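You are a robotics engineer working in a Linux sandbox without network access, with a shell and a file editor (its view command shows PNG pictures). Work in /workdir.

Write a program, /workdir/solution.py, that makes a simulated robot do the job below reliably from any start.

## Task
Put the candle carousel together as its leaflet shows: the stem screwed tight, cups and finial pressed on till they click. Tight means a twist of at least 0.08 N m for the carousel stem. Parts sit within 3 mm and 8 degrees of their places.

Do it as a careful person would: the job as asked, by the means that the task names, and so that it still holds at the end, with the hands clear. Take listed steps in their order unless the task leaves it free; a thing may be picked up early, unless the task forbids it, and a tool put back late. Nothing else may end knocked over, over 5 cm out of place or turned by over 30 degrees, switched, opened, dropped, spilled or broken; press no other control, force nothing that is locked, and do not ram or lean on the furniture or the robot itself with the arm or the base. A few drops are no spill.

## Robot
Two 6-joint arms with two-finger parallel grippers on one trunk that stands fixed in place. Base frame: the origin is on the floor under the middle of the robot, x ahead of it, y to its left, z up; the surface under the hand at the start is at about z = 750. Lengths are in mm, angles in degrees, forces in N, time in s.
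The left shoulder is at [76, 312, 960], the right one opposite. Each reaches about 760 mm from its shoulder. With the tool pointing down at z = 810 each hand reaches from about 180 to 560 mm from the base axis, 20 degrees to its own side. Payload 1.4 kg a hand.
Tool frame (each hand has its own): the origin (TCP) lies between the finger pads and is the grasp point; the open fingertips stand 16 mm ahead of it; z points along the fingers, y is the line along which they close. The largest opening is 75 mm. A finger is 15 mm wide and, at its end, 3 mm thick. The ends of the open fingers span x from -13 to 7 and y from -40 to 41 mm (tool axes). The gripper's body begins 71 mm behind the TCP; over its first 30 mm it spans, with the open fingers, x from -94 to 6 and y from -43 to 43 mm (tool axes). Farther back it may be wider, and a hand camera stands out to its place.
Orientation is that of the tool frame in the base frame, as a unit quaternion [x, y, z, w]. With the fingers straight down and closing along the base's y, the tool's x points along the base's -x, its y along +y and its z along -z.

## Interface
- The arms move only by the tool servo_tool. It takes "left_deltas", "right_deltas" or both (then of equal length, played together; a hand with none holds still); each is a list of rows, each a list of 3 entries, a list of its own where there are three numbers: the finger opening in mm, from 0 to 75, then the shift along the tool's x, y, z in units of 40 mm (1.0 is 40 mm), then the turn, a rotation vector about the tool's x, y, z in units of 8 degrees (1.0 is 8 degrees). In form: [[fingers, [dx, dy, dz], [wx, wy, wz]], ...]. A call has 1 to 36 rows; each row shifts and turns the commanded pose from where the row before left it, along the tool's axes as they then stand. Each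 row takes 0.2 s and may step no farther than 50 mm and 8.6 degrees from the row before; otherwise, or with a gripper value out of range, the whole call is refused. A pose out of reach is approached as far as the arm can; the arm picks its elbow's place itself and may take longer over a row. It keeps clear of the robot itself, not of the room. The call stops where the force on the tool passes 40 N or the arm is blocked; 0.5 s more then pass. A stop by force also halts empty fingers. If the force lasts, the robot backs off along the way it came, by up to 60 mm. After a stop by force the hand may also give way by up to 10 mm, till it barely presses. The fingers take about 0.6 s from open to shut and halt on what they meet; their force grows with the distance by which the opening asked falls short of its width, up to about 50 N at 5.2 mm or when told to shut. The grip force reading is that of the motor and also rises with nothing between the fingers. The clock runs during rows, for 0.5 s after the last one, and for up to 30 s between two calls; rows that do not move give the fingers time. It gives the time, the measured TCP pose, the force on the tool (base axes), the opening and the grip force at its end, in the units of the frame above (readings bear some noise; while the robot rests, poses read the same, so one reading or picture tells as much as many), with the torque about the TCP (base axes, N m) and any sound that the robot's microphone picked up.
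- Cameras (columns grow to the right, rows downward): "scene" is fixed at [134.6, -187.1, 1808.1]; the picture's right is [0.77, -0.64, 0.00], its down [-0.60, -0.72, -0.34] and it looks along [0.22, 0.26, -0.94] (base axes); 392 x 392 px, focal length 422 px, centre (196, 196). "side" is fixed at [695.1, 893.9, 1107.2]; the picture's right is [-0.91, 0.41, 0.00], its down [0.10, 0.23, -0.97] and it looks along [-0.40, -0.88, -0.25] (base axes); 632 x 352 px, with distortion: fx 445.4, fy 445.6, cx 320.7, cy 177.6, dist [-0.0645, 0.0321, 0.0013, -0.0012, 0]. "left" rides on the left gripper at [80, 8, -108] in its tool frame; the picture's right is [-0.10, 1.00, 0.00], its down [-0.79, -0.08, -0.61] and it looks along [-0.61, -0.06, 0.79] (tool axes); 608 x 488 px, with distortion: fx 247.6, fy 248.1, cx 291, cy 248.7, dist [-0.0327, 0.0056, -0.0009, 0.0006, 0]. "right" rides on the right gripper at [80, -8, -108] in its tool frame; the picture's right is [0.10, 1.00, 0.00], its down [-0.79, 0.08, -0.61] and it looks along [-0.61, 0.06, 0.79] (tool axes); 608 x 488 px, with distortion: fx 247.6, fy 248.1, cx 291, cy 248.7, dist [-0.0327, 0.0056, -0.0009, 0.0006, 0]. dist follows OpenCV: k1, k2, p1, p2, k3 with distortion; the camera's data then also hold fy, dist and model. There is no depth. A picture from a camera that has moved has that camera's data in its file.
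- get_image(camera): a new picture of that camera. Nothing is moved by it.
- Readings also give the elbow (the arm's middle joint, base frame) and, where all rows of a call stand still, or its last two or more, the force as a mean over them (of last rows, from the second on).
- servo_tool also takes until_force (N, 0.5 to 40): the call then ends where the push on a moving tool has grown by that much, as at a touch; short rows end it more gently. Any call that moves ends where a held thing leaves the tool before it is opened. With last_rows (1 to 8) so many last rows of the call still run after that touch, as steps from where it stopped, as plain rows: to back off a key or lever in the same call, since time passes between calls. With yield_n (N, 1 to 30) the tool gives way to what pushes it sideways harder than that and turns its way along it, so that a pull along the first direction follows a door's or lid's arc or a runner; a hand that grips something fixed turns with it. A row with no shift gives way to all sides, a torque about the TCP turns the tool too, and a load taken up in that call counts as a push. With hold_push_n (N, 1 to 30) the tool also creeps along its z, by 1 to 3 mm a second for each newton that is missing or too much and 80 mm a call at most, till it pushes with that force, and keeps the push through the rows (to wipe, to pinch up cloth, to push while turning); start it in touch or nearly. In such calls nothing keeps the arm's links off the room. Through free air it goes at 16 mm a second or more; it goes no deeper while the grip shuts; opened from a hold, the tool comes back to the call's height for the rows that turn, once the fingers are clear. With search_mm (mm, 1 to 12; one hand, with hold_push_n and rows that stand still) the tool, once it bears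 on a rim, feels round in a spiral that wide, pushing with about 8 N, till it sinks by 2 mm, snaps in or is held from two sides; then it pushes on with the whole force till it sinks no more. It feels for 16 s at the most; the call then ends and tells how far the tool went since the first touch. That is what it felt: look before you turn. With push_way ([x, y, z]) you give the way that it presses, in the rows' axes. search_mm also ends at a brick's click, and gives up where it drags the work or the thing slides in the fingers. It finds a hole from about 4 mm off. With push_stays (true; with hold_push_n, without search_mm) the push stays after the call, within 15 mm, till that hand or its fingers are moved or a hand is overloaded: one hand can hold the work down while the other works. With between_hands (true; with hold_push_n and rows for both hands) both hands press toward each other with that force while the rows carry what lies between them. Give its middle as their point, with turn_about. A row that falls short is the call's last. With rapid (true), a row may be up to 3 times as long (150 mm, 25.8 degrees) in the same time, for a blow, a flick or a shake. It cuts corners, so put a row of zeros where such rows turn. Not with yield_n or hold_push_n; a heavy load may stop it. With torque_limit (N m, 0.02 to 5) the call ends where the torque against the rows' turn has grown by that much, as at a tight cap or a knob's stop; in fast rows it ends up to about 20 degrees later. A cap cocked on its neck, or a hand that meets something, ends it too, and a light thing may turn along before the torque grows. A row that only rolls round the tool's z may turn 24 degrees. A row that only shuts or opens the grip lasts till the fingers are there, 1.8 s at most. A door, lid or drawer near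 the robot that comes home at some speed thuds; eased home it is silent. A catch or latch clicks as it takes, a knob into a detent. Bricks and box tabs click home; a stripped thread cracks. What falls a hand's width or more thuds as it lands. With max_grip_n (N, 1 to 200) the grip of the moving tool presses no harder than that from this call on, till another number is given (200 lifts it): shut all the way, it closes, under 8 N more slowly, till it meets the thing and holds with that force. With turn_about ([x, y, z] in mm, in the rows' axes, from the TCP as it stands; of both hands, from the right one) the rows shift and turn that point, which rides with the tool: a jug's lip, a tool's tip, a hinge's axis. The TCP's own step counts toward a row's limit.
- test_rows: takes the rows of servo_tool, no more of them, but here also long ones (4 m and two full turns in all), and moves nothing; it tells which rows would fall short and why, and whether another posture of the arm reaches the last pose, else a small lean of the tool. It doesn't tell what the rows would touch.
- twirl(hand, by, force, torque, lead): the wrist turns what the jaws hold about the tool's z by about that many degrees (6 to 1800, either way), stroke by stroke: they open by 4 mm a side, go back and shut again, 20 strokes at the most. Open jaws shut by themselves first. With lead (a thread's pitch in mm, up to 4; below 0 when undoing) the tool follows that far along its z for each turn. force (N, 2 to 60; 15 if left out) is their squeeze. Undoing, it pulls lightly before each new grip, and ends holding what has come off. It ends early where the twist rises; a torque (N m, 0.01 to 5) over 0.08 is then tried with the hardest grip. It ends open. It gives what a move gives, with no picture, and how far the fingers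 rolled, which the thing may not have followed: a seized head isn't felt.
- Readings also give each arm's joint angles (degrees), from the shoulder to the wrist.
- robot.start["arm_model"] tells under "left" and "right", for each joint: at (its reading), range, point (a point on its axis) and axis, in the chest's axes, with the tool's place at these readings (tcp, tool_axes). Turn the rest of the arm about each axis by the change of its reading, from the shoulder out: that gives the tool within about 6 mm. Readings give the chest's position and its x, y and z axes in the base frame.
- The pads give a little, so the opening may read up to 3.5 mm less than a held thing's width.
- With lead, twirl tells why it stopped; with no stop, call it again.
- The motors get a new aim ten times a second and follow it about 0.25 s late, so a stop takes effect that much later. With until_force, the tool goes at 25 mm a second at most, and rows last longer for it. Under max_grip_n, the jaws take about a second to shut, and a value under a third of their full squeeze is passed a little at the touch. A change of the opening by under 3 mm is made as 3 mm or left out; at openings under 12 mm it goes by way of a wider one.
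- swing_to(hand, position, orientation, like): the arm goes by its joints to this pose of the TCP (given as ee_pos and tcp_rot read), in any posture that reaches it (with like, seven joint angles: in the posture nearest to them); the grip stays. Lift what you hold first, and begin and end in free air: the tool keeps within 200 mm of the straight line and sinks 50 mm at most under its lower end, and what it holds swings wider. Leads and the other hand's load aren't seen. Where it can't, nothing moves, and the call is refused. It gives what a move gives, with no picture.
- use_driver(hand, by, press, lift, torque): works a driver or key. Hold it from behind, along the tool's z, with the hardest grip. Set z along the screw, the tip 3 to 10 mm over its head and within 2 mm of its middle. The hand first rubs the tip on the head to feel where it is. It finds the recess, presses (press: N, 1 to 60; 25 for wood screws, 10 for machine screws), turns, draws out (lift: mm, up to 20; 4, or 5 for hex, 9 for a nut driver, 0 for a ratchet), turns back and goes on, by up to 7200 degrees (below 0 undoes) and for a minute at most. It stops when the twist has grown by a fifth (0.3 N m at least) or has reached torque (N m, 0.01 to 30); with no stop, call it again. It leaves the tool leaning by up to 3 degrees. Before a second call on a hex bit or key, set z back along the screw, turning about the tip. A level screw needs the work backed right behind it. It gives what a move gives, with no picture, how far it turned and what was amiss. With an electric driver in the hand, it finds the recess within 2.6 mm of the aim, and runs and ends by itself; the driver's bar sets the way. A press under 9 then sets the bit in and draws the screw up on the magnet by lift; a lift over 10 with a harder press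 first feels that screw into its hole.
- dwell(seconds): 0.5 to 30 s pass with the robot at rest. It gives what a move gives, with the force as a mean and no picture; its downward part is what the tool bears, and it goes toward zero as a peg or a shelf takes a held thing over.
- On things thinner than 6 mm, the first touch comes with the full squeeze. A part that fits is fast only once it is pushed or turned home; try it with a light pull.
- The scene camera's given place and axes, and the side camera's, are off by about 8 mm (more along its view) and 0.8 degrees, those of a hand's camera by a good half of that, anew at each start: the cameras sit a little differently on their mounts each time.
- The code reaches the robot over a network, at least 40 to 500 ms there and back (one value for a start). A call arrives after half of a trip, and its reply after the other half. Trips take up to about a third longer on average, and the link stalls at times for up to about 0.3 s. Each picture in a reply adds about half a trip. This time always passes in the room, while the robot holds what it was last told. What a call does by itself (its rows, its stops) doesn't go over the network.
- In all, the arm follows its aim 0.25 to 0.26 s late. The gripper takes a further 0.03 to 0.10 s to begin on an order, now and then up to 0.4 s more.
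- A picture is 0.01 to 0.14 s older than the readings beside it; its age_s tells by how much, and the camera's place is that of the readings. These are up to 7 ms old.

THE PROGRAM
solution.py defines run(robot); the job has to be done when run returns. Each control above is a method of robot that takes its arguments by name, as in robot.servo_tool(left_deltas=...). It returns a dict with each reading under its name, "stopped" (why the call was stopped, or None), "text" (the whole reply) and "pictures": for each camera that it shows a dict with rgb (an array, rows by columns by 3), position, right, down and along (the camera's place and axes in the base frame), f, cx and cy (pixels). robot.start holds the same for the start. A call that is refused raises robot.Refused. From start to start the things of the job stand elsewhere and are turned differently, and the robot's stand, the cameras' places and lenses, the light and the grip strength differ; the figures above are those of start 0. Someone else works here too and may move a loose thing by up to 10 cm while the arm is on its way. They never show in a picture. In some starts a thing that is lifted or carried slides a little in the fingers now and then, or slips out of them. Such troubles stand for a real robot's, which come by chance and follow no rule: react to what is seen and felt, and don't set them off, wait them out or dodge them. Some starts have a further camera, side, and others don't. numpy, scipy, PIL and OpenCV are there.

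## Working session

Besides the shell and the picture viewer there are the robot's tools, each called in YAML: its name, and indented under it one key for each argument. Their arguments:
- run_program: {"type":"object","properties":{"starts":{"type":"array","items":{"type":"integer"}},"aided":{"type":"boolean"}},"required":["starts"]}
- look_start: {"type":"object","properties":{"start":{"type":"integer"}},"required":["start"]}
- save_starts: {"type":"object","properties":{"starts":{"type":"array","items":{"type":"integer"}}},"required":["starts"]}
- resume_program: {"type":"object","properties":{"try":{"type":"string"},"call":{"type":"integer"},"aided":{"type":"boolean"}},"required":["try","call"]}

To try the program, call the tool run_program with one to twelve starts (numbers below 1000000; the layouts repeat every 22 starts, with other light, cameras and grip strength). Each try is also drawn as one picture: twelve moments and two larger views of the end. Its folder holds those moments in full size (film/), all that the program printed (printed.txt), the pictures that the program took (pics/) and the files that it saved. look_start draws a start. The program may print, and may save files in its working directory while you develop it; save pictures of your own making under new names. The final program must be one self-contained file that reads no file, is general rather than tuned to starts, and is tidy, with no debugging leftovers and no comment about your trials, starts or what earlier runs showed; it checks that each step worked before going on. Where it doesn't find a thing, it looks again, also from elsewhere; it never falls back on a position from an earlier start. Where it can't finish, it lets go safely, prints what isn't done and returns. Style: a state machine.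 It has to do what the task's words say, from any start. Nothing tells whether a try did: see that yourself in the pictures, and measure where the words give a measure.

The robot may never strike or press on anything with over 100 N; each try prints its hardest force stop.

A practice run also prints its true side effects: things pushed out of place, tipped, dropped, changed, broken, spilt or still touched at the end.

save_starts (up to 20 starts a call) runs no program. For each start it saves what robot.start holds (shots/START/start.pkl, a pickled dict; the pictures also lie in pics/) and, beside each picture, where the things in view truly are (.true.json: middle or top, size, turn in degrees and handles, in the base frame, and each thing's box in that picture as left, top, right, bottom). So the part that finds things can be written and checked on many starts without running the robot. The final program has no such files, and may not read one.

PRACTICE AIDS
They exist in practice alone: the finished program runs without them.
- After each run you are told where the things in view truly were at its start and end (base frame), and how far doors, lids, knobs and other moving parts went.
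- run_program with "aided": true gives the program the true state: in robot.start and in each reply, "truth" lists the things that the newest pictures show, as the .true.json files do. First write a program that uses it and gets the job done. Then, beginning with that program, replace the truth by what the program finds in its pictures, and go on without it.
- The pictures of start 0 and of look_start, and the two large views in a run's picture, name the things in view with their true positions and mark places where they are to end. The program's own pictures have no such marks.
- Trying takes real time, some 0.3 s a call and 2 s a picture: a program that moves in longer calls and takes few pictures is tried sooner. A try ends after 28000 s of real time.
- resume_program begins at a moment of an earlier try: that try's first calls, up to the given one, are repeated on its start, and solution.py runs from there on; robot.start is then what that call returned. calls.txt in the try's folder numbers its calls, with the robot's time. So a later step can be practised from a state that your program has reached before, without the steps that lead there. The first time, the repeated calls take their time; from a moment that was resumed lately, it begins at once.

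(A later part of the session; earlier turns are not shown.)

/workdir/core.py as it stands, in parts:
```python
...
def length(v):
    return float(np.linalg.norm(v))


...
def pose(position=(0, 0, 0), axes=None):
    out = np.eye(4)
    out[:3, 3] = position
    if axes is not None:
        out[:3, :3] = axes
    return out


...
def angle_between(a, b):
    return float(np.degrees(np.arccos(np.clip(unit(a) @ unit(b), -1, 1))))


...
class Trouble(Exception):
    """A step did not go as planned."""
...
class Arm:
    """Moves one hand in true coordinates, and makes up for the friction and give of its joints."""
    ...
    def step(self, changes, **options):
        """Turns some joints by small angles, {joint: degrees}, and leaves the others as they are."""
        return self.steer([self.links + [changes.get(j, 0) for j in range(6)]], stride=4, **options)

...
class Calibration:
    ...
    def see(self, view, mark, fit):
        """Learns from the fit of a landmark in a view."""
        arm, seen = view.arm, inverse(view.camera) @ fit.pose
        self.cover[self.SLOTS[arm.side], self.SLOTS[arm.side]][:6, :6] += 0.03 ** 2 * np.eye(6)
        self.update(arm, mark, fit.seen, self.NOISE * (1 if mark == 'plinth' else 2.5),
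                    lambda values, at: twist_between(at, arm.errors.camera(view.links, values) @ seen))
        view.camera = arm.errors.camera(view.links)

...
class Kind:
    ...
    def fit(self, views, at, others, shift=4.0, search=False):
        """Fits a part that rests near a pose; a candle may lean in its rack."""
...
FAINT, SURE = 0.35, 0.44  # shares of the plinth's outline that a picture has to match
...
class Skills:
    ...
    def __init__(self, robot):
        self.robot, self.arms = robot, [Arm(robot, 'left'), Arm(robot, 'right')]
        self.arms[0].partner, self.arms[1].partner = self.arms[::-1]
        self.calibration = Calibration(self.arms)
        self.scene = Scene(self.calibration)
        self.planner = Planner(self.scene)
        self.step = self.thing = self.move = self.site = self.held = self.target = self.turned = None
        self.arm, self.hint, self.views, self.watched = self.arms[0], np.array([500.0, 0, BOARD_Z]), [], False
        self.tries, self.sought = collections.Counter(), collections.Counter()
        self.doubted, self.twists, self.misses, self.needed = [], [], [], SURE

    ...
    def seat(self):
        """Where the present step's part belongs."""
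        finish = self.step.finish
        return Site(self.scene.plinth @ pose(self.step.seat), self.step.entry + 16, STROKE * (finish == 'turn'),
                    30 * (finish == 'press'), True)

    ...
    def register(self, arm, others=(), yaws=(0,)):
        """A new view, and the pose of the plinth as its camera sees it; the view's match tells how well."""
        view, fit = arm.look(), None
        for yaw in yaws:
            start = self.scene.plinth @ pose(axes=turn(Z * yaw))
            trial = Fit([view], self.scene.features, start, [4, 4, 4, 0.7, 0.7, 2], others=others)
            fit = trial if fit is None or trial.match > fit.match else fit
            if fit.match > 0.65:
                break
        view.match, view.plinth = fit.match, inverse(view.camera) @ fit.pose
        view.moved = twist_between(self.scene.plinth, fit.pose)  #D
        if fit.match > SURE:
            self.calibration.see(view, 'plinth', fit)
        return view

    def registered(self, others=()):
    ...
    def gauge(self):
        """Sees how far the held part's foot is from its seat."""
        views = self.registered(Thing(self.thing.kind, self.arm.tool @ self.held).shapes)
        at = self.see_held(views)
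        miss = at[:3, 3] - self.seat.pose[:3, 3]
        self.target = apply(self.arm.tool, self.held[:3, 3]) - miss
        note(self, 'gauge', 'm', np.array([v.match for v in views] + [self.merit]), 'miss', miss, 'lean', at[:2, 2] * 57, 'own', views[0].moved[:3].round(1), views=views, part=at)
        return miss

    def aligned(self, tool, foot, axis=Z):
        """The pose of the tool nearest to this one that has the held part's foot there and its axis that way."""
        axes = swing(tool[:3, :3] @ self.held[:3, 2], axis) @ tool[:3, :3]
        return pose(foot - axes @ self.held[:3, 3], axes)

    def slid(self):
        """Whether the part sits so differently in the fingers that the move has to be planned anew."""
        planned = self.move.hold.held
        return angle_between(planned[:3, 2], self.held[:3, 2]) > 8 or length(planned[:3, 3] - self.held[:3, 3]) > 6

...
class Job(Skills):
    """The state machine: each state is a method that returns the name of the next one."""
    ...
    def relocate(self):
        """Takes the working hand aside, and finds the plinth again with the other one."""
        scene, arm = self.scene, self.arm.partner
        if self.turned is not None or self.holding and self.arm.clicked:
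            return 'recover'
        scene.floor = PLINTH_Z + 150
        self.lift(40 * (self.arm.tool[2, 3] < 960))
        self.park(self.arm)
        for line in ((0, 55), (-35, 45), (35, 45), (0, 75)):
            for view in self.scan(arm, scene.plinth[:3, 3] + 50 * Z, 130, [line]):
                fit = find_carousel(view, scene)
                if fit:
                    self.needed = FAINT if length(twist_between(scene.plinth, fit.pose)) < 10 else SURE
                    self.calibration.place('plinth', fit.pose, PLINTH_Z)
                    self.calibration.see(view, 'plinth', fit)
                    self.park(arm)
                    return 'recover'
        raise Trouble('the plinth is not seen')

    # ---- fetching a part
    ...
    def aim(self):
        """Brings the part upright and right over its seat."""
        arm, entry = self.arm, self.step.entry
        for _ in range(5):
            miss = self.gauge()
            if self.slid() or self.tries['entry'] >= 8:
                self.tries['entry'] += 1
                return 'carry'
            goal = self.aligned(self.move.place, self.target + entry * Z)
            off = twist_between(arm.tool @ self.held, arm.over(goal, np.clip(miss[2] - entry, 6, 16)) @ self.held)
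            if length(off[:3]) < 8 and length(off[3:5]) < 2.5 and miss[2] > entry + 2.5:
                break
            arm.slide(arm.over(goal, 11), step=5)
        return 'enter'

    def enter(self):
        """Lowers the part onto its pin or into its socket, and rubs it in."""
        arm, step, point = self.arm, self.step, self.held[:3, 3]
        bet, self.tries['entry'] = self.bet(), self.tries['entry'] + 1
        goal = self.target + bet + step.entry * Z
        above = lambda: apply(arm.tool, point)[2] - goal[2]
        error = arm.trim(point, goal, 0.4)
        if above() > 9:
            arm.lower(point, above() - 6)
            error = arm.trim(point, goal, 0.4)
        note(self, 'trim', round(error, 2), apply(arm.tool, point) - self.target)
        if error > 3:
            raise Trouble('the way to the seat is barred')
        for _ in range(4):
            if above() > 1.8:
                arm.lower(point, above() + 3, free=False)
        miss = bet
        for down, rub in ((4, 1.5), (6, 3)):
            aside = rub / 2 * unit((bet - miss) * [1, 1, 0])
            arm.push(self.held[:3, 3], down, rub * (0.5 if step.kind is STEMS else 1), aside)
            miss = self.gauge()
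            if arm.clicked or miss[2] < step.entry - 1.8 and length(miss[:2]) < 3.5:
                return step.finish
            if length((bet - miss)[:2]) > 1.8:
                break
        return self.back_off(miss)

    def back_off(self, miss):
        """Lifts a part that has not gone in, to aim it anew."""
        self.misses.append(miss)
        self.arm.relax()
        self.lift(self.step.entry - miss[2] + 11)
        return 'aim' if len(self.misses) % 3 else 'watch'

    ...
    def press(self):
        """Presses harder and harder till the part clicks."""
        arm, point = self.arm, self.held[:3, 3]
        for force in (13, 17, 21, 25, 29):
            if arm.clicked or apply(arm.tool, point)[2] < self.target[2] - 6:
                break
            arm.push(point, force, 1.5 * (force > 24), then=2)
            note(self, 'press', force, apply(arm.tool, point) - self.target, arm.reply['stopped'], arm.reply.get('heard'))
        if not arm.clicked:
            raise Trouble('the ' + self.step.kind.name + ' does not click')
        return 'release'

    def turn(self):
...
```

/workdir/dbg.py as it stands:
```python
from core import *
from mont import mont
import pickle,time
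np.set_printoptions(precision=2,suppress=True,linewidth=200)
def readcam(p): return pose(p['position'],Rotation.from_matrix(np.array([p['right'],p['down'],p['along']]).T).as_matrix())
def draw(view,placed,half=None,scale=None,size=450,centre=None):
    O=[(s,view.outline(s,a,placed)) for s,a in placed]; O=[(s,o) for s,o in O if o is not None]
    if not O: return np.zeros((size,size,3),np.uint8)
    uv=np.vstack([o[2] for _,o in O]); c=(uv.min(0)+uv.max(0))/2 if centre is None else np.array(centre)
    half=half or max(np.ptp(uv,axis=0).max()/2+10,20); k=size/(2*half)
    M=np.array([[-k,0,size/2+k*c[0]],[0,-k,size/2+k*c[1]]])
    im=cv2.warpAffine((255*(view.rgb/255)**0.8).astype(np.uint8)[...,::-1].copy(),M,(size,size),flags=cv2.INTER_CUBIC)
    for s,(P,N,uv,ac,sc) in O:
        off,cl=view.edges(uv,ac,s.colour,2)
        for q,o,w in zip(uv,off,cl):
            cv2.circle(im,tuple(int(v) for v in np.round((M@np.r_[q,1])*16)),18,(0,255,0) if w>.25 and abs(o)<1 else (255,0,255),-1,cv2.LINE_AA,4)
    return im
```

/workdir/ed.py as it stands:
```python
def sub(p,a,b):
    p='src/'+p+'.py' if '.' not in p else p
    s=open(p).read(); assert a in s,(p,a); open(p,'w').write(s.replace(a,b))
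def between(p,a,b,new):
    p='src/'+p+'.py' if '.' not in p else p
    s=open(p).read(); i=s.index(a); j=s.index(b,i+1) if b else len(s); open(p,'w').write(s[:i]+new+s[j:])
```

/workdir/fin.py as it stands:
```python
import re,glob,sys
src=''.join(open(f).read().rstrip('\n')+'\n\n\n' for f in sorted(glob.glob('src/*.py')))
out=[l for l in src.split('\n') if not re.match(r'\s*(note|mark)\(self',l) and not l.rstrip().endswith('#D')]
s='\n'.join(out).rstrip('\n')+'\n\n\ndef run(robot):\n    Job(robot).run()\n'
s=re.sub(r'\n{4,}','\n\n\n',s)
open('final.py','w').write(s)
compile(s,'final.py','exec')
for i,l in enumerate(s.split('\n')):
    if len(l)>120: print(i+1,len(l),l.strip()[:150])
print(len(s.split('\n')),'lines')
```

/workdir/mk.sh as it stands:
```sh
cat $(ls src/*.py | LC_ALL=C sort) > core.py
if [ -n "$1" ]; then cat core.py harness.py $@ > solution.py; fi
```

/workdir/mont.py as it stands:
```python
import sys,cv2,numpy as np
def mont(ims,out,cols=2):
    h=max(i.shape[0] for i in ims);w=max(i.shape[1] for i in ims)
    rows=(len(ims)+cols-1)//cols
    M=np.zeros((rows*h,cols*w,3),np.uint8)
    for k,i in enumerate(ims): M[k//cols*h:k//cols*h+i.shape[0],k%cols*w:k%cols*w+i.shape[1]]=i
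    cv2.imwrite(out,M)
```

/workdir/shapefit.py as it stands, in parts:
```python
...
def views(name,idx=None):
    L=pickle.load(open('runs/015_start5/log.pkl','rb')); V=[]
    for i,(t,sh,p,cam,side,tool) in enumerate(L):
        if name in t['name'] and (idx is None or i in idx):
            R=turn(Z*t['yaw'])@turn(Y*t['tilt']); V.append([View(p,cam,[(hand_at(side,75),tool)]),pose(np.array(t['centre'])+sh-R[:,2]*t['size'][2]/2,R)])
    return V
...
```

View /workdir/v1.png

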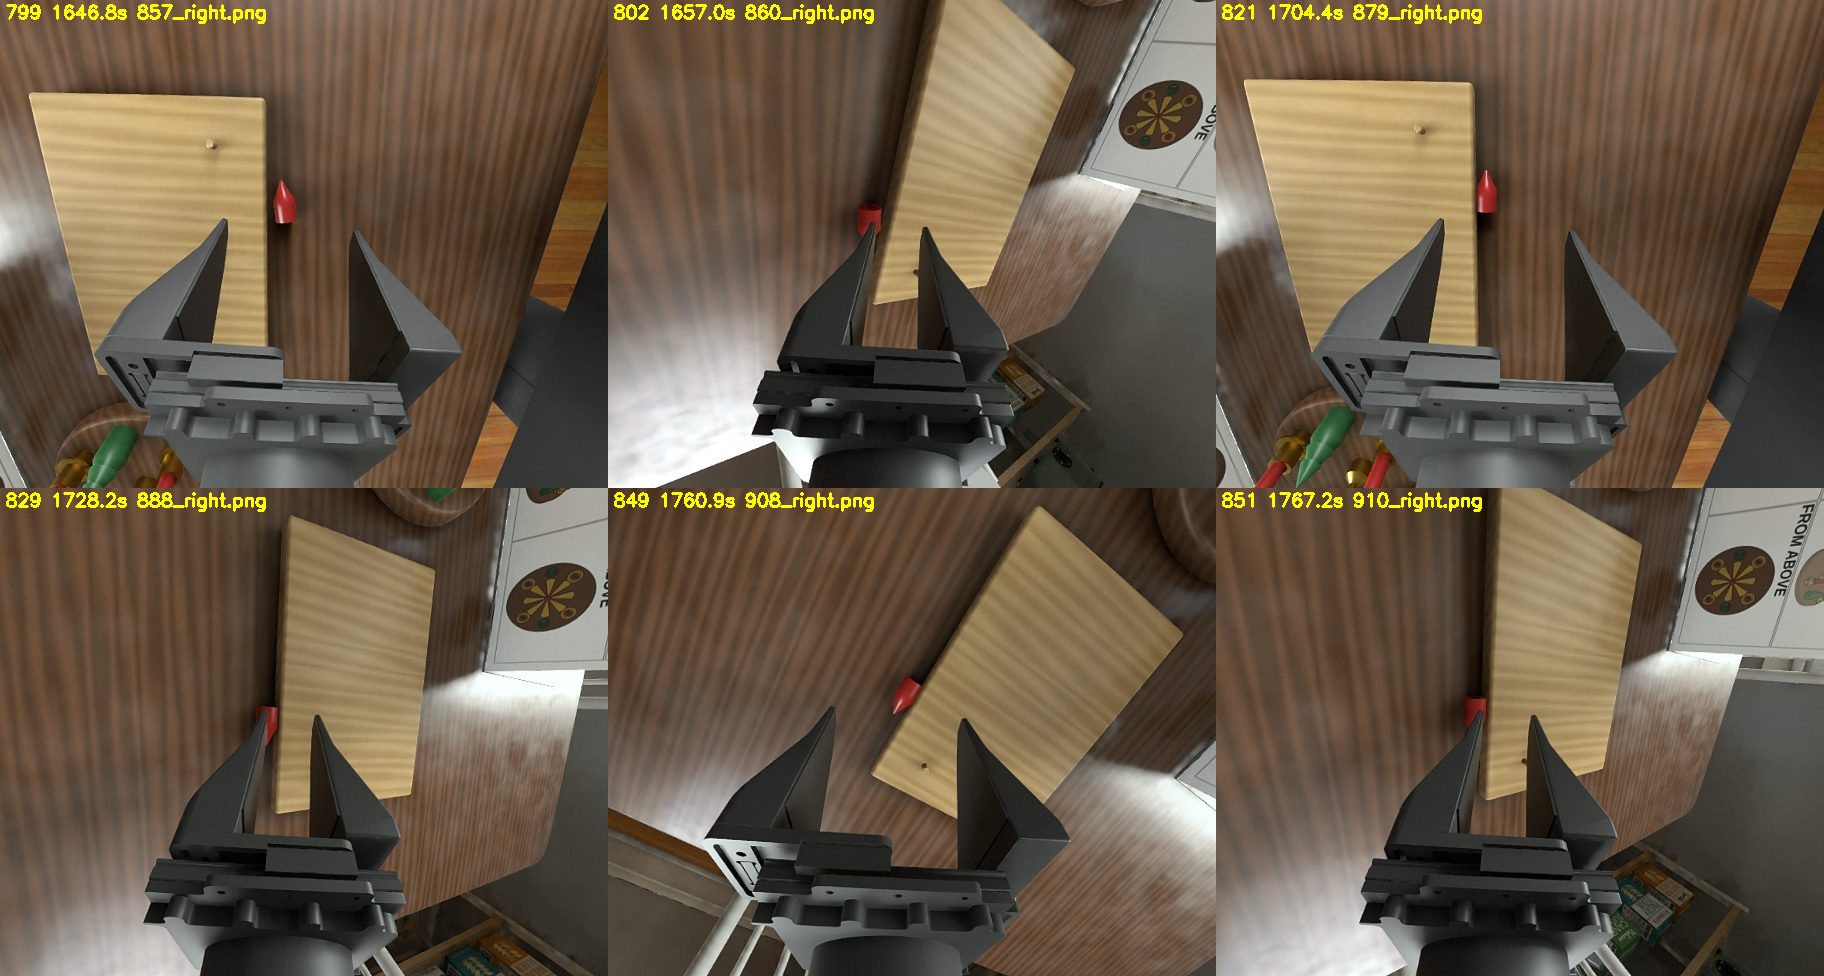

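```bash
cd /workdir; cat lg.py; cat tr.py; cat snap.py
```

```text
from dbg import *
import glob
KN={k.name:k for k in (STEMS,CUPS,TREES,CANDLES,WHEELS,FINIALS)}
class Log:
    def __init__(s,run):
        s.d=sorted(glob.glob(f'runs/{run}*'))[0]; s.L=pickle.load(open(s.d+'/log.pkl','rb')); s.files=[f for f in sorted(glob.glob(s.d+'/pics/*.png'),key=lambda f:int(f.split('/')[-1].split('_')[0])) if '/000_' not in f]
        s.notes={e[0]:e for e in s.L if isinstance(e,tuple)}; s.snaps=[e for e in s.L if isinstance(e,dict)]
    def view(s,p,cam,hands):
        v=View({**p,'rgb':cv2.imread(s.files[p['k']])[...,::-1]},cam); v.hands=[(hand_at(sd,round(w)),m) for sd,w,m in hands]; return v
    def get(s,n):
        _,tag,V,kind,part,plinth,fitted=s.notes[n]
        class C: pass
        C.marks={**s.snaps[0].get('marks',{}),'plinth':plinth}; S=Scene(C); S.sheet=s.snaps[0].get('sheet'); S.fitted=[Thing(KN[k],p) for k,p in fitted]
        return [s.view(*v) for v in V],KN[kind],part,S
    def show(s,ns,out='v1.png',size=300,cols=4,half=None,all=True):
        ims=[]
        for n in ns:
            V,K,part,S=s.get(n)
            for v in V:
                c=v.project(apply(part,K.middle*0.5))[0]
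                im=draw(v,Thing(K,part).shapes+(S.shapes() if all else []),half=half or 45*250/length(part[:3,3]-v.camera[:3,3]),centre=c,size=size); cv2.putText(im,str(n),(3,15),0,.5,(255,255,255),1); ims.append(im)
        mont(ims,out,cols)
import pickle,sys,glob
C=pickle.load(open(glob.glob('runs/'+sys.argv[1]+'*')[0]+'/calls.pkl','rb'))[1]; a,b=int(sys.argv[3]),int(sys.argv[4]); last=None
for n,name,kw,r in C:
    if a<=n<=b and name=='get_image':
        s=' '.join('%s/%d/%d'%([int(c) for c in t['centre']],t['yaw'],t['tilt']) for t in r.get('truth',[]) if sys.argv[2] in t['name'])
        if s!=last: print(n,s)
        last=s
from lg import *
import core
exec(open('aid.py').read().split('def experiment')[0].replace('def note','def _note').replace('def mark','def _mark'))
core.note=lambda *a,**k:None; core.desc=desc; core.mark=lambda *a:None
def job(run,n,state=None):
    L=Log(run); e=[e for e in L.snaps if e.get('n')==n and state in (None,e['state'])][0]
    class R: pass
    return revive(e['job'],R),L
def views_between(J,L,a,b):
    C=pickle.load(open(L.d+'/calls.pkl','rb'))[1]; k=-1; out=[]
    for n,name,kw,r in C:
        if name=='get_image': k+=1
        if n>b: break
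        if n>=a and name!='get_image':
            for arm in J.arms: arm.read(r,False)
        if n>=a and name=='get_image':
            arm=J.arms[kw['camera']=='right']; v=View({**arm.lens,'rgb':cv2.imread(L.files[k])[...,::-1]},arm.camera,[(x.hand,x.tool) for x in (arm,arm.partner)]); v.arm,v.links,v.n=arm,arm.links,n; out.append(v)
    return out
```

```bash
cd /workdir; awk '$1>725 && $4=="get_image" {printf "%s ",$1}' runs/041_start126/calls.txt; echo; python - <<'E'
import subprocess
g=[int(l.split()[0]) for l in open('/workdir/runs/041_start126/calls.txt') if 'get_image' in l and int(l.split()[0])>770]
print(g)
E
```

```text
726 727 737 738 741 742 746 747 752 754 772 774 776 779 788 791 825 827 829 831 840 842 852 854 877 879 881 883 901 903 906 908 926 928 930 932 945 946 951 952 959 962 
[772, 774, 776, 779, 788, 791, 825, 827, 829, 831, 840, 842, 852, 854, 877, 879, 881, 883, 901, 903, 906, 908, 926, 928, 930, 932, 945, 946, 951, 952, 959, 962]
```

```bash
cd /workdir; python - <<'E'
import glob,os,cv2
from mont import mont
d='runs/041_start126'
gets=[int(l.split()[0]) for l in open(d+'/calls.txt') if 'get_image' in l]
pics=sorted((p for p in glob.glob(d+'/pics/*.png') if not os.path.basename(p).startswith('000')),key=lambda p:int(os.path.basename(p).split('_')[0]))
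m=dict(zip(gets,pics)); ims=[]
for a in [752,754,772,774,776,779,788,791,825,827,829,831,840,842,852,854,877,879,881,883,901,903,906,908,926,928,930,932]:
    im=cv2.imread(m[a])[90:330,170:430].copy(); cv2.putText(im,str(a),(5,18),0,0.6,(0,255,255),2); ims.append(im)
mont(ims,'v1.png',7)
E
```

```text
(no output)
```

View /workdir/v1.png

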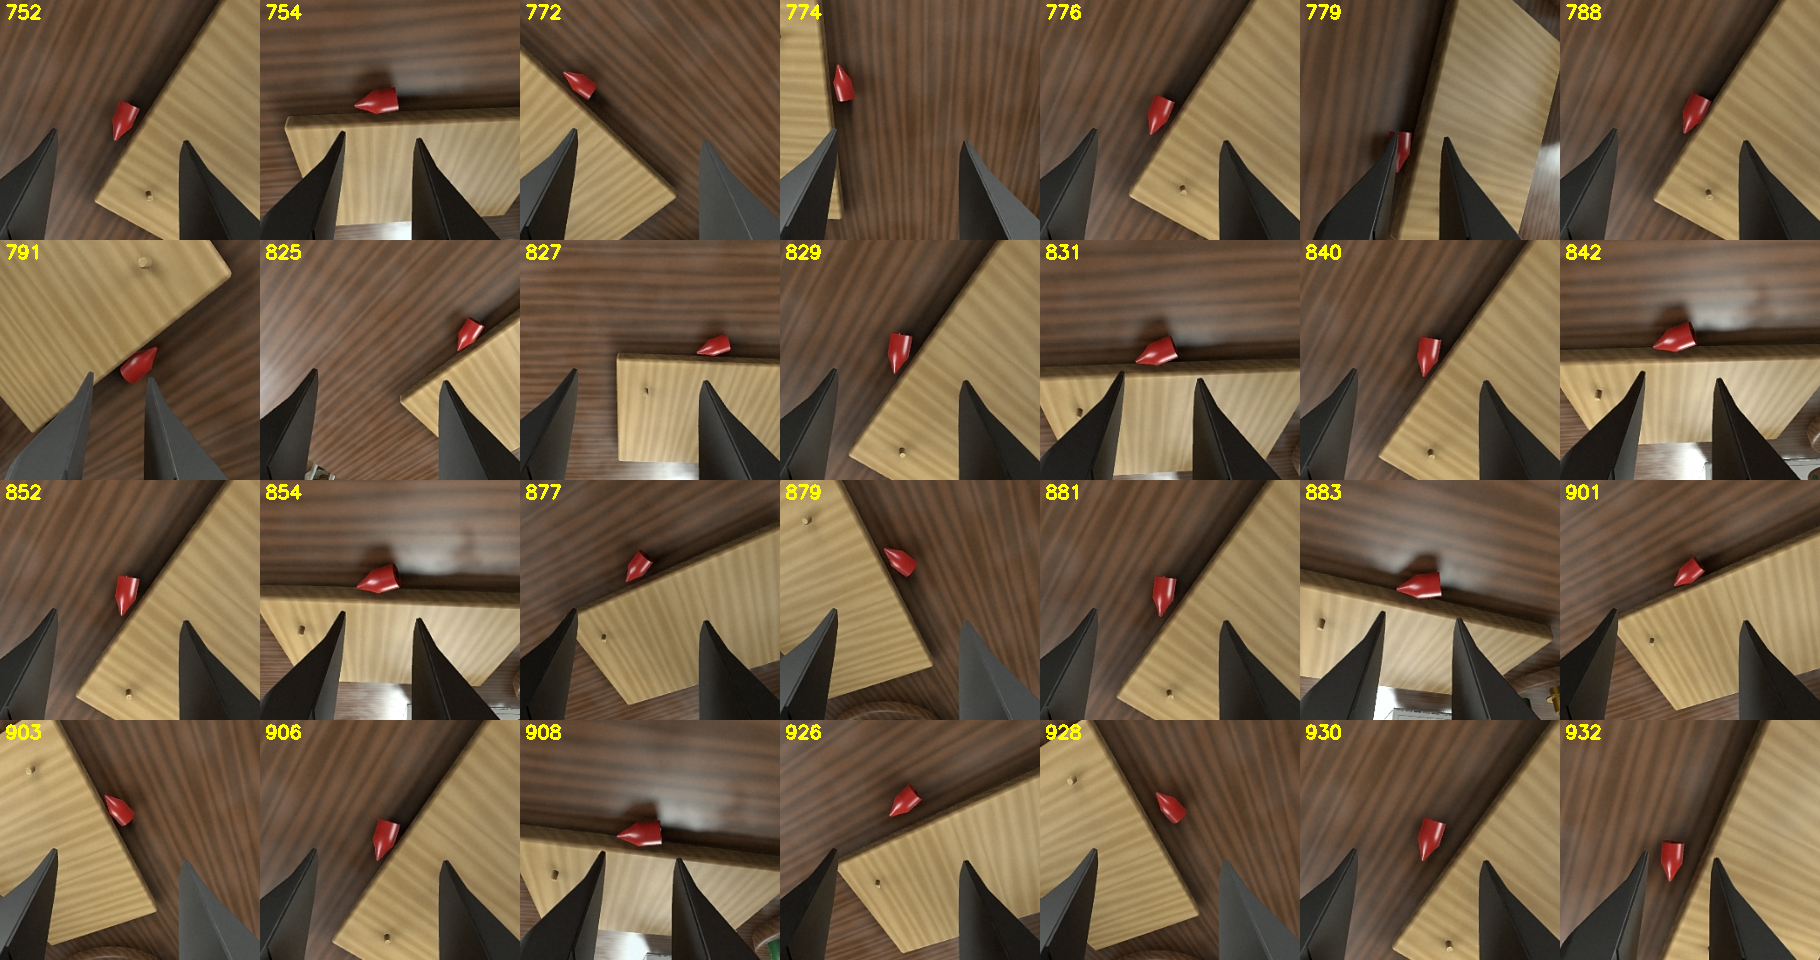

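```bash
cd /workdir; cat x13.py; cat x14.py; cat dbg.py; grep -n "choose finial" runs/0[34]*_start{104,126,60,38,16,82}/out.txt 2>/dev/null | cut -c1-150
```

```text
STOP=lambda job,state:job.robot.n>1500 or job.tries['search']>25 or job.tries['recover']>10
class Resurvey(Job):
    done=False
    def choose(self):
        if not self.done and len(self.scene.fitted)==(7 if self.robot.start['left_ee_pos'][0]*10%2<1 else 11):
            self.done=True; note(self,'DROP resurvey'); return 'survey'
        return Job.choose(self)
def experiment(robot):
    try: Resurvey(robot).run()
    except SystemExit: pass
    print('end cpu',time.process_time())
STOP=lambda job,state:job.robot.n>1700 or job.tries['survey']>1 or job.tries['recover']>20
class Slipper(Job):
    seen=None
    @property
    def mode(self): return int(round(self.robot.start['left_ee_pos'][0]*10))%4
    def slip(self):
        if self.seen is None: self.seen=set()
        if self.step.kind.name not in self.seen:
            self.seen.add(self.step.kind.name); arm=self.arm; laden=arm.laden
            self.let_go(); self.lift(35); arm.grip(0,pause=6); arm.laden=laden
            note(self,'DROP',self.step.kind.name,arm.width)
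            raise Trouble('test drop')
    def sink(self):
        self.slip(); return Job.sink(self)
    def press(self):
        self.slip(); return Job.press(self)
    def turn(self):
        if self.mode==0 and (self.turned or 0)>200: note(self,'DROP give up'); return 'give_up'
        return Job.turn(self)
    def enter(self):
        if self.mode==1 and len(self.scene.fitted)==2: note(self,'DROP give up'); return 'give_up'
        return Job.enter(self)
def experiment(robot):
    try: Slipper(robot).run()
    except SystemExit: pass
    print('end cpu',time.process_time())
from core import *
from mont import mont
import pickle,time
np.set_printoptions(precision=2,suppress=True,linewidth=200)
def readcam(p): return pose(p['position'],Rotation.from_matrix(np.array([p['right'],p['down'],p['along']]).T).as_matrix())
def draw(view,placed,half=None,scale=None,size=450,centre=None):
    O=[(s,view.outline(s,a,placed)) for s,a in placed]; O=[(s,o) for s,o in O if o is not None]
    if not O: return np.zeros((size,size,3),np.uint8)
    uv=np.vstack([o[2] for _,o in O]); c=(uv.min(0)+uv.max(0))/2 if centre is None else np.array(centre)
    half=half or max(np.ptp(uv,axis=0).max()/2+10,20); k=size/(2*half)
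    M=np.array([[-k,0,size/2+k*c[0]],[0,-k,size/2+k*c[1]]])
    im=cv2.warpAffine((255*(view.rgb/255)**0.8).astype(np.uint8)[...,::-1].copy(),M,(size,size),flags=cv2.INTER_CUBIC)
    for s,(P,N,uv,ac,sc) in O:
        off,cl=view.edges(uv,ac,s.colour,2)
        for q,o,w in zip(uv,off,cl):
            cv2.circle(im,tuple(int(v) for v in np.round((M@np.r_[q,1])*16)),18,(0,255,0) if w>.25 and abs(o)<1 else (255,0,255),-1,cv2.LINE_AA,4)
    return im
runs/038_start104/out.txt:344:817 choose finial [ 378. -230.  761.] 90 r c69 l-70 a13 46/35>28/69 seat 69 
runs/038_start104/out.txt:355:842 choose finial [ 379. -228.  759.] 91 r c26 l-87 a13 31/10>165/9 [320.  73. 758.] 107 
runs/038_start104/out.txt:364:848 choose finial [ 293. -235.  759.] 91 r c43 l-59 a13 98/30>28/59 seat 43 
runs/042_start126/out.txt:330:795 choose finial [ 381. -231.  760.] 89 r c43 l-80 a13 26/31>-90/9 [320. -73. 758.] 115 
runs/042_start126/out.txt:341:818 choose finial [ 379. -226.  758.] 89 r c27 l-92 a13 0/19>-97/2 [320.  73. 758.] 107 
runs/042_start126/out.txt:353:825 choose finial [ 387. -227.  769.] 91 r c41 l-59 a10 62/36>29/59 seat 41 
runs/042_start126/out.txt:365:846 choose finial [ 390. -226.  763.] 91 r c52 l-70 a13 39/36>49/69 seat 52 
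```

```bash
cd /workdir; python - <<'E'
from ed import *
sub('h_job',"""            miss = self.gauge()
            if self.slid() or self.tries['entry'] >= 8:
""","""            miss = self.gauge()
            self.stayed = self.step.finish == 'press' and self.tries['entry'] > 0 and self.entered(miss)
            if self.stayed:
                return 'press'
            if self.slid() or self.tries['entry'] >= 8:
""")
sub('h_job','''"""Brings the part upright and right over its seat."""''','''"""Brings the part upright and right over its seat, unless it has stayed on its pin while the hand pulled."""''')
sub('h_job',"if arm.clicked or miss[2] < step.entry - 1.8 and length(miss[:2]) < 3.5:","if arm.clicked or self.entered(miss):")
sub('h_job',"""    def aligned(self, tool, foot, axis=Z):""",'''    def entered(self, miss):
        """Whether a part so far from its seat is on its pin or in its socket."""
        return miss[2] < self.step.entry - 1.8 and length(miss[:2]) < 3.5

    def aligned(self, tool, foot, axis=Z):''')
sub('h_job','''"""Presses harder and harder till the part clicks."""''','''"""Presses harder and harder till the part clicks. A click between two calls isn't heard: a pull tells."""''')
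sub('h_job',"""        if not arm.clicked:
            raise Trouble('the ' + self.step.kind.name + ' does not click')
        return 'release'
""","""        if arm.clicked or self.stayed:
            return 'release'
        self.tries['entry'] += 1
        return self.back_off(self.gauge())
""")
sub('h_job',"self.doubted, self.twists, self.misses, self.needed = [], [], [], SURE","self.doubted, self.twists, self.misses, self.needed, self.stayed = [], [], [], SURE, False")
sub('h_job',"""        if fit.match > SURE:
            self.calibration.see(view, 'plinth', fit)
        return view
""","""        if fit.match > SURE and angle_between(fit.pose[:3, 2], Z) < 2:
            self.calibration.see(view, 'plinth', fit)
        return view
""")
sub('h_job',"'own', views[0].moved[:3].round(1),","'own', views[0].moved[:3].round(1), 'tilt', [round(length(v.moved[3:5]), 1) for v in views],")
sub('h_job',"""        raise Trouble('the plinth is not seen')
""","""        print('relocate: the plinth is not seen')
        self.tries['in vain'] += 1
        return 'recover' if self.tries['in vain'] < 2 else 'give_up'
""")
E
cat > x16.py <<'E'
STOP=lambda job,state:job.robot.n>1500 or job.tries['recover']>10
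class Deaf(Job):
    def press(self):
        return Job.press(self)
_read=Arm.read
def deaf_read(self,reply,own=True):
    if 'heard' in reply and 'snap' in str(reply['heard']): print('   (snap hidden)'); reply={k:v for k,v in reply.items() if k!='heard'}
    return _read(self,reply,own)
Arm.read=deaf_read
E
python fin.py; sh mk.sh aid.py x16.py; OMP_NUM_THREADS=1 python -c "import solution"
```

```text
2373 lines
```

run_program:
  starts: [130,123,128,131]
  aided: true

```text
start 130: the program ran to its end; ended at 2158 s after 878 calls; force stops 0; side effects: none; picture: runs/045_start130/film.png
truly, at the start (base frame, mm): carousel plinth middle [534.0, 0.0, 766.0], turned -90.0 degrees; carousel candle middle [472.0, 275.0, 798.0], turned 90.0 degrees; carousel candle middle [562.0, 275.0, 798.0], turned 90.0 degrees; carousel candle middle [472.0, 325.0, 798.0], turned 90.0 degrees; carousel candle middle [562.0, 325.0, 798.0], turned 90.0 degrees; wooden fir tree middle [557.0, -325.0, 795.0], turned -90.0 degrees; wooden fir tree middle [477.0, -275.0, 795.0], turned -90.0 degrees; vane wheel middle [472.0, -177.0, 776.0], turned -23.0 degrees; candle cup middle [477.0, 160.0, 780.0], turned 90.0 degrees; candle cup middle [540.0, 120.0, 766.0], turned -178.0 degrees; candle cup middle [507.0, 222.0, 780.0], turned 94.0 degrees; candle cup middle [557.0, 220.0, 780.0], turned 90.0 degrees; carousel stem middle [477.0, -325.0, 836.0], turned -90.0 degrees; finial middle [576.0, -272.0, 774.0], turned 106.0 degrees; blue gym shorts middle [420.0, 698.0, 785.0], its own corners (two of the hem, then the upper outer ends) [[451.0, 741.0, 755.0], [353.0, 721.0, 755.0], [354.0, 759.0, 774.0], [430.0, 808.0, 756.0]], the middle of its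 top edge [334.0, 696.0, 807.0], 21% lying open; shallow washing basket middle [410.0, 690.0, 772.0], turned 0.0 degrees
truly, at the end (base frame, mm): carousel plinth middle [516.0, 2.0, 766.0], turned -95.0 degrees; carousel candle middle [560.0, -50.0, 815.0], turned 91.0 degrees; carousel candle middle [464.0, -43.0, 815.0], turned 53.0 degrees; carousel candle middle [568.0, 45.0, 815.0], turned 36.0 degrees; carousel candle middle [473.0, 53.0, 815.0], turned 67.0 degrees; wooden fir tree middle [511.0, -68.0, 799.0], turned -26.0 degrees; wooden fir tree middle [521.0, 71.0, 799.0], turned -94.0 degrees; vane wheel middle [516.0, 1.0, 891.0], turned -30.0 degrees; candle cup middle [568.0, 45.0, 784.0], turned 67.0 degrees; candle cup middle [464.0, -42.0, 784.0], turned -6.0 degrees; candle cup middle [560.0, -50.0, 784.0], turned 68.0 degrees; candle cup middle [472.0, 53.0, 784.0], turned -81.0 degrees; carousel stem middle [516.0, 2.0, 841.0], turned -15.0 degrees; finial middle [516.0, 2.0, 917.0], turned -62.0 degrees; candle board middle [517.0, 245.0, 767.0], turned 0.0 degrees; trimmings board middle [517.0, -245.0, 762.0], turned 180.0 degrees

start 123: the program ran to its end; ended at 2563 s after 1021 calls; force stops 0; side effects: none; picture: runs/045_start123/film.png
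truly, at the start (base frame, mm): carousel plinth middle [484.0, 50.0, 766.0], turned -90.0 degrees; carousel candle middle [422.0, 325.0, 798.0], turned 90.0 degrees; carousel candle middle [512.0, 325.0, 798.0], turned 90.0 degrees; carousel candle middle [422.0, 375.0, 798.0], turned 90.0 degrees; carousel candle middle [512.0, 375.0, 798.0], turned 90.0 degrees; wooden fir tree middle [482.0, -233.0, 795.0], turned -57.0 degrees; wooden fir tree middle [427.0, -225.0, 795.0], turned -90.0 degrees; vane wheel middle [476.0, -114.0, 776.0], turned 85.0 degrees; candle cup middle [444.0, 170.0, 766.0], turned 9.0 degrees; candle cup middle [507.0, 210.0, 780.0], turned 90.0 degrees; candle cup middle [428.0, 237.0, 780.0], turned -104.0 degrees; candle cup middle [507.0, 270.0, 780.0], turned 90.0 degrees; carousel stem middle [427.0, -275.0, 836.0], turned -90.0 degrees; finial middle [581.0, -235.0, 758.0], turned 21.0 degrees; blue gym shorts middle [370.0, 748.0, 785.0], its own corners (two of the hem, then the upper outer ends) [[401.0, 791.0, 755.0], [303.0, 771.0, 755.0], [304.0, 809.0, 774.0], [380.0, 858.0, 756.0]], the middle of its top edge [284.0, 746.0, 807.0], 21% lying open; shallow washing basket middle [360.0, 740.0, 772.0], turned 0.0 degrees
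truly, at the end (base frame, mm): carousel plinth middle [483.0, 52.0, 766.0], turned -93.0 degrees; carousel candle middle [528.0, 1.0, 815.0], turned 27.0 degrees; carousel candle middle [433.0, 5.0, 815.0], turned 55.0 degrees; carousel candle middle [533.0, 97.0, 815.0], turned 13.0 degrees; carousel candle middle [438.0, 101.0, 815.0], turned 46.0 degrees; wooden fir tree middle [479.0, -18.0, 799.0], turned 6.0 degrees; wooden fir tree middle [487.0, 121.0, 799.0], turned -73.0 degrees; vane wheel middle [484.0, 51.0, 891.0], turned 77.0 degrees; candle cup middle [433.0, 6.0, 784.0], turned -130.0 degrees; candle cup middle [529.0, 1.0, 784.0], turned 50.0 degrees; candle cup middle [533.0, 97.0, 784.0], turned -155.0 degrees; candle cup middle [437.0, 102.0, 784.0], turned -166.0 degrees; carousel stem middle [483.0, 52.0, 841.0], turned -5.0 degrees; finial middle [483.0, 52.0, 917.0], turned 14.0 degrees; candle board middle [467.0, 295.0, 767.0], turned 0.0 degrees; trimmings board middle [467.0, -195.0, 762.0], turned 180.0 degrees

start 128: the program ran to its end; ended at 2141 s after 901 calls; force stops 0; side effects: none; picture: runs/045_start128/film.png
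truly, at the start (base frame, mm): carousel plinth middle [471.0, 95.0, 766.0], turned 179.0 degrees; carousel candle middle [471.0, 380.0, 798.0], turned 91.0 degrees; carousel candle middle [561.0, 382.0, 798.0], turned 91.0 degrees; carousel candle middle [470.0, 430.0, 798.0], turned 91.0 degrees; carousel candle middle [560.0, 432.0, 798.0], turned 91.0 degrees; wooden fir tree middle [642.0, -49.0, 763.0], turned 91.0 degrees; wooden fir tree middle [513.0, -159.0, 795.0], turned 111.0 degrees; vane wheel middle [493.0, -71.0, 776.0], turned -3.0 degrees; candle cup middle [500.0, 267.0, 780.0], turned 175.0 degrees; candle cup middle [555.0, 243.0, 780.0], turned 67.0 degrees; candle cup middle [428.0, 265.0, 766.0], turned -110.0 degrees; candle cup middle [558.0, 327.0, 780.0], turned 91.0 degrees; carousel stem middle [477.0, -225.0, 836.0], turned -90.0 degrees; finial middle [605.0, -258.0, 758.0], turned -162.0 degrees; candle board middle [517.0, 351.0, 767.0], turned 1.0 degrees; blue gym shorts middle [420.0, 798.0, 785.0], its own corners (two of the hem, then the upper outer ends) [[451.0, 841.0, 755.0], [353.0, 821.0, 755.0], [354.0, 859.0, 774.0], [430.0, 908.0, 756.0]], the middle of its top edge [334.0, 796.0, 807.0], 21% lying open
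truly, at the end (base frame, mm): carousel plinth middle [458.0, 93.0, 766.0], turned 174.0 degrees; carousel candle middle [501.0, 41.0, 815.0], turned 55.0 degrees; carousel candle middle [406.0, 50.0, 815.0], turned 46.0 degrees; carousel candle middle [510.0, 137.0, 815.0], turned 75.0 degrees; carousel candle middle [415.0, 146.0, 815.0], turned 66.0 degrees; wooden fir tree middle [388.0, 101.0, 799.0], turned -173.0 degrees; wooden fir tree middle [528.0, 86.0, 799.0], turned 64.0 degrees; vane wheel middle [458.0, 93.0, 891.0], turned -11.0 degrees; candle cup middle [510.0, 136.0, 784.0], turned 1.0 degrees; candle cup middle [415.0, 146.0, 784.0], turned 46.0 degrees; candle cup middle [405.0, 50.0, 784.0], turned 134.0 degrees; candle cup middle [501.0, 41.0, 784.0], turned 33.0 degrees; carousel stem middle [458.0, 93.0, 841.0], turned -36.0 degrees; finial middle [458.0, 93.0, 917.0], turned -81.0 degrees; candle board middle [517.0, 351.0, 767.0], turned 1.0 degrees; trimmings board middle [517.0, -145.0, 762.0], turned 180.0 degrees

start 131: the program ran to its end; ended at 2286 s after 955 calls; force stops 0; side effects: cc finial is still touched; picture: runs/045_start131/film.png
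truly, at the start (base frame, mm): carousel plinth middle [516.0, -51.0, 766.0], turned -85.0 degrees; carousel candle middle [422.0, 225.0, 798.0], turned 90.0 degrees; carousel candle middle [512.0, 225.0, 798.0], turned 90.0 degrees; carousel candle middle [422.0, 275.0, 798.0], turned 90.0 degrees; carousel candle middle [512.0, 275.0, 798.0], turned 90.0 degrees; wooden fir tree middle [487.0, -374.0, 795.0], turned -169.0 degrees; wooden fir tree middle [352.0, -277.0, 763.0], turned -89.0 degrees; vane wheel middle [473.0, -223.0, 776.0], turned 177.0 degrees; candle cup middle [377.0, 113.0, 766.0], turned 130.0 degrees; candle cup middle [473.0, 109.0, 780.0], turned 93.0 degrees; candle cup middle [427.0, 170.0, 780.0], turned 90.0 degrees; candle cup middle [507.0, 170.0, 780.0], turned 90.0 degrees; carousel stem middle [427.0, -375.0, 836.0], turned -90.0 degrees; finial middle [507.0, -325.0, 781.0], turned -90.0 degrees; blue gym shorts middle [370.0, 648.0, 785.0], its own corners (two of the hem, then the upper outer ends) [[401.0, 691.0, 755.0], [303.0, 671.0, 755.0], [304.0, 709.0, 774.0], [380.0, 758.0, 756.0]], the middle of its top edge [284.0, 646.0, 807.0], 21% lying open; shallow washing basket middle [360.0, 640.0, 772.0], turned 0.0 degrees
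truly, at the end (base frame, mm): carousel plinth middle [246.0, -454.0, 766.0], turned 166.0 degrees; carousel candle middle [186.0, -490.0, 815.0], turned -46.0 degrees; carousel candle middle [212.0, -396.0, 815.0], turned -61.0 degrees; carousel candle middle [305.0, -417.0, 815.0], turned -51.0 degrees; carousel candle middle [281.0, -513.0, 815.0], turned -42.0 degrees; wooden fir tree middle [178.0, -437.0, 799.0], turned 82.0 degrees; wooden fir tree middle [314.0, -472.0, 799.0], turned -52.0 degrees; vane wheel middle [246.0, -454.0, 891.0], turned -138.0 degrees; candle cup middle [211.0, -396.0, 784.0], turned -21.0 degrees; candle cup middle [188.0, -489.0, 784.0], turned -8.0 degrees; candle cup middle [304.0, -420.0, 784.0], turned -53.0 degrees; candle cup middle [281.0, -513.0, 784.0], turned -35.0 degrees; carousel stem middle [246.0, -454.0, 841.0], turned -122.0 degrees; finial middle [303.0, -399.0, 983.0], turned 154.0 degrees; candle board middle [467.0, 195.0, 767.0], turned 0.0 degrees; trimmings board middle [476.0, -430.0, 762.0], turned -153.0 degrees
```

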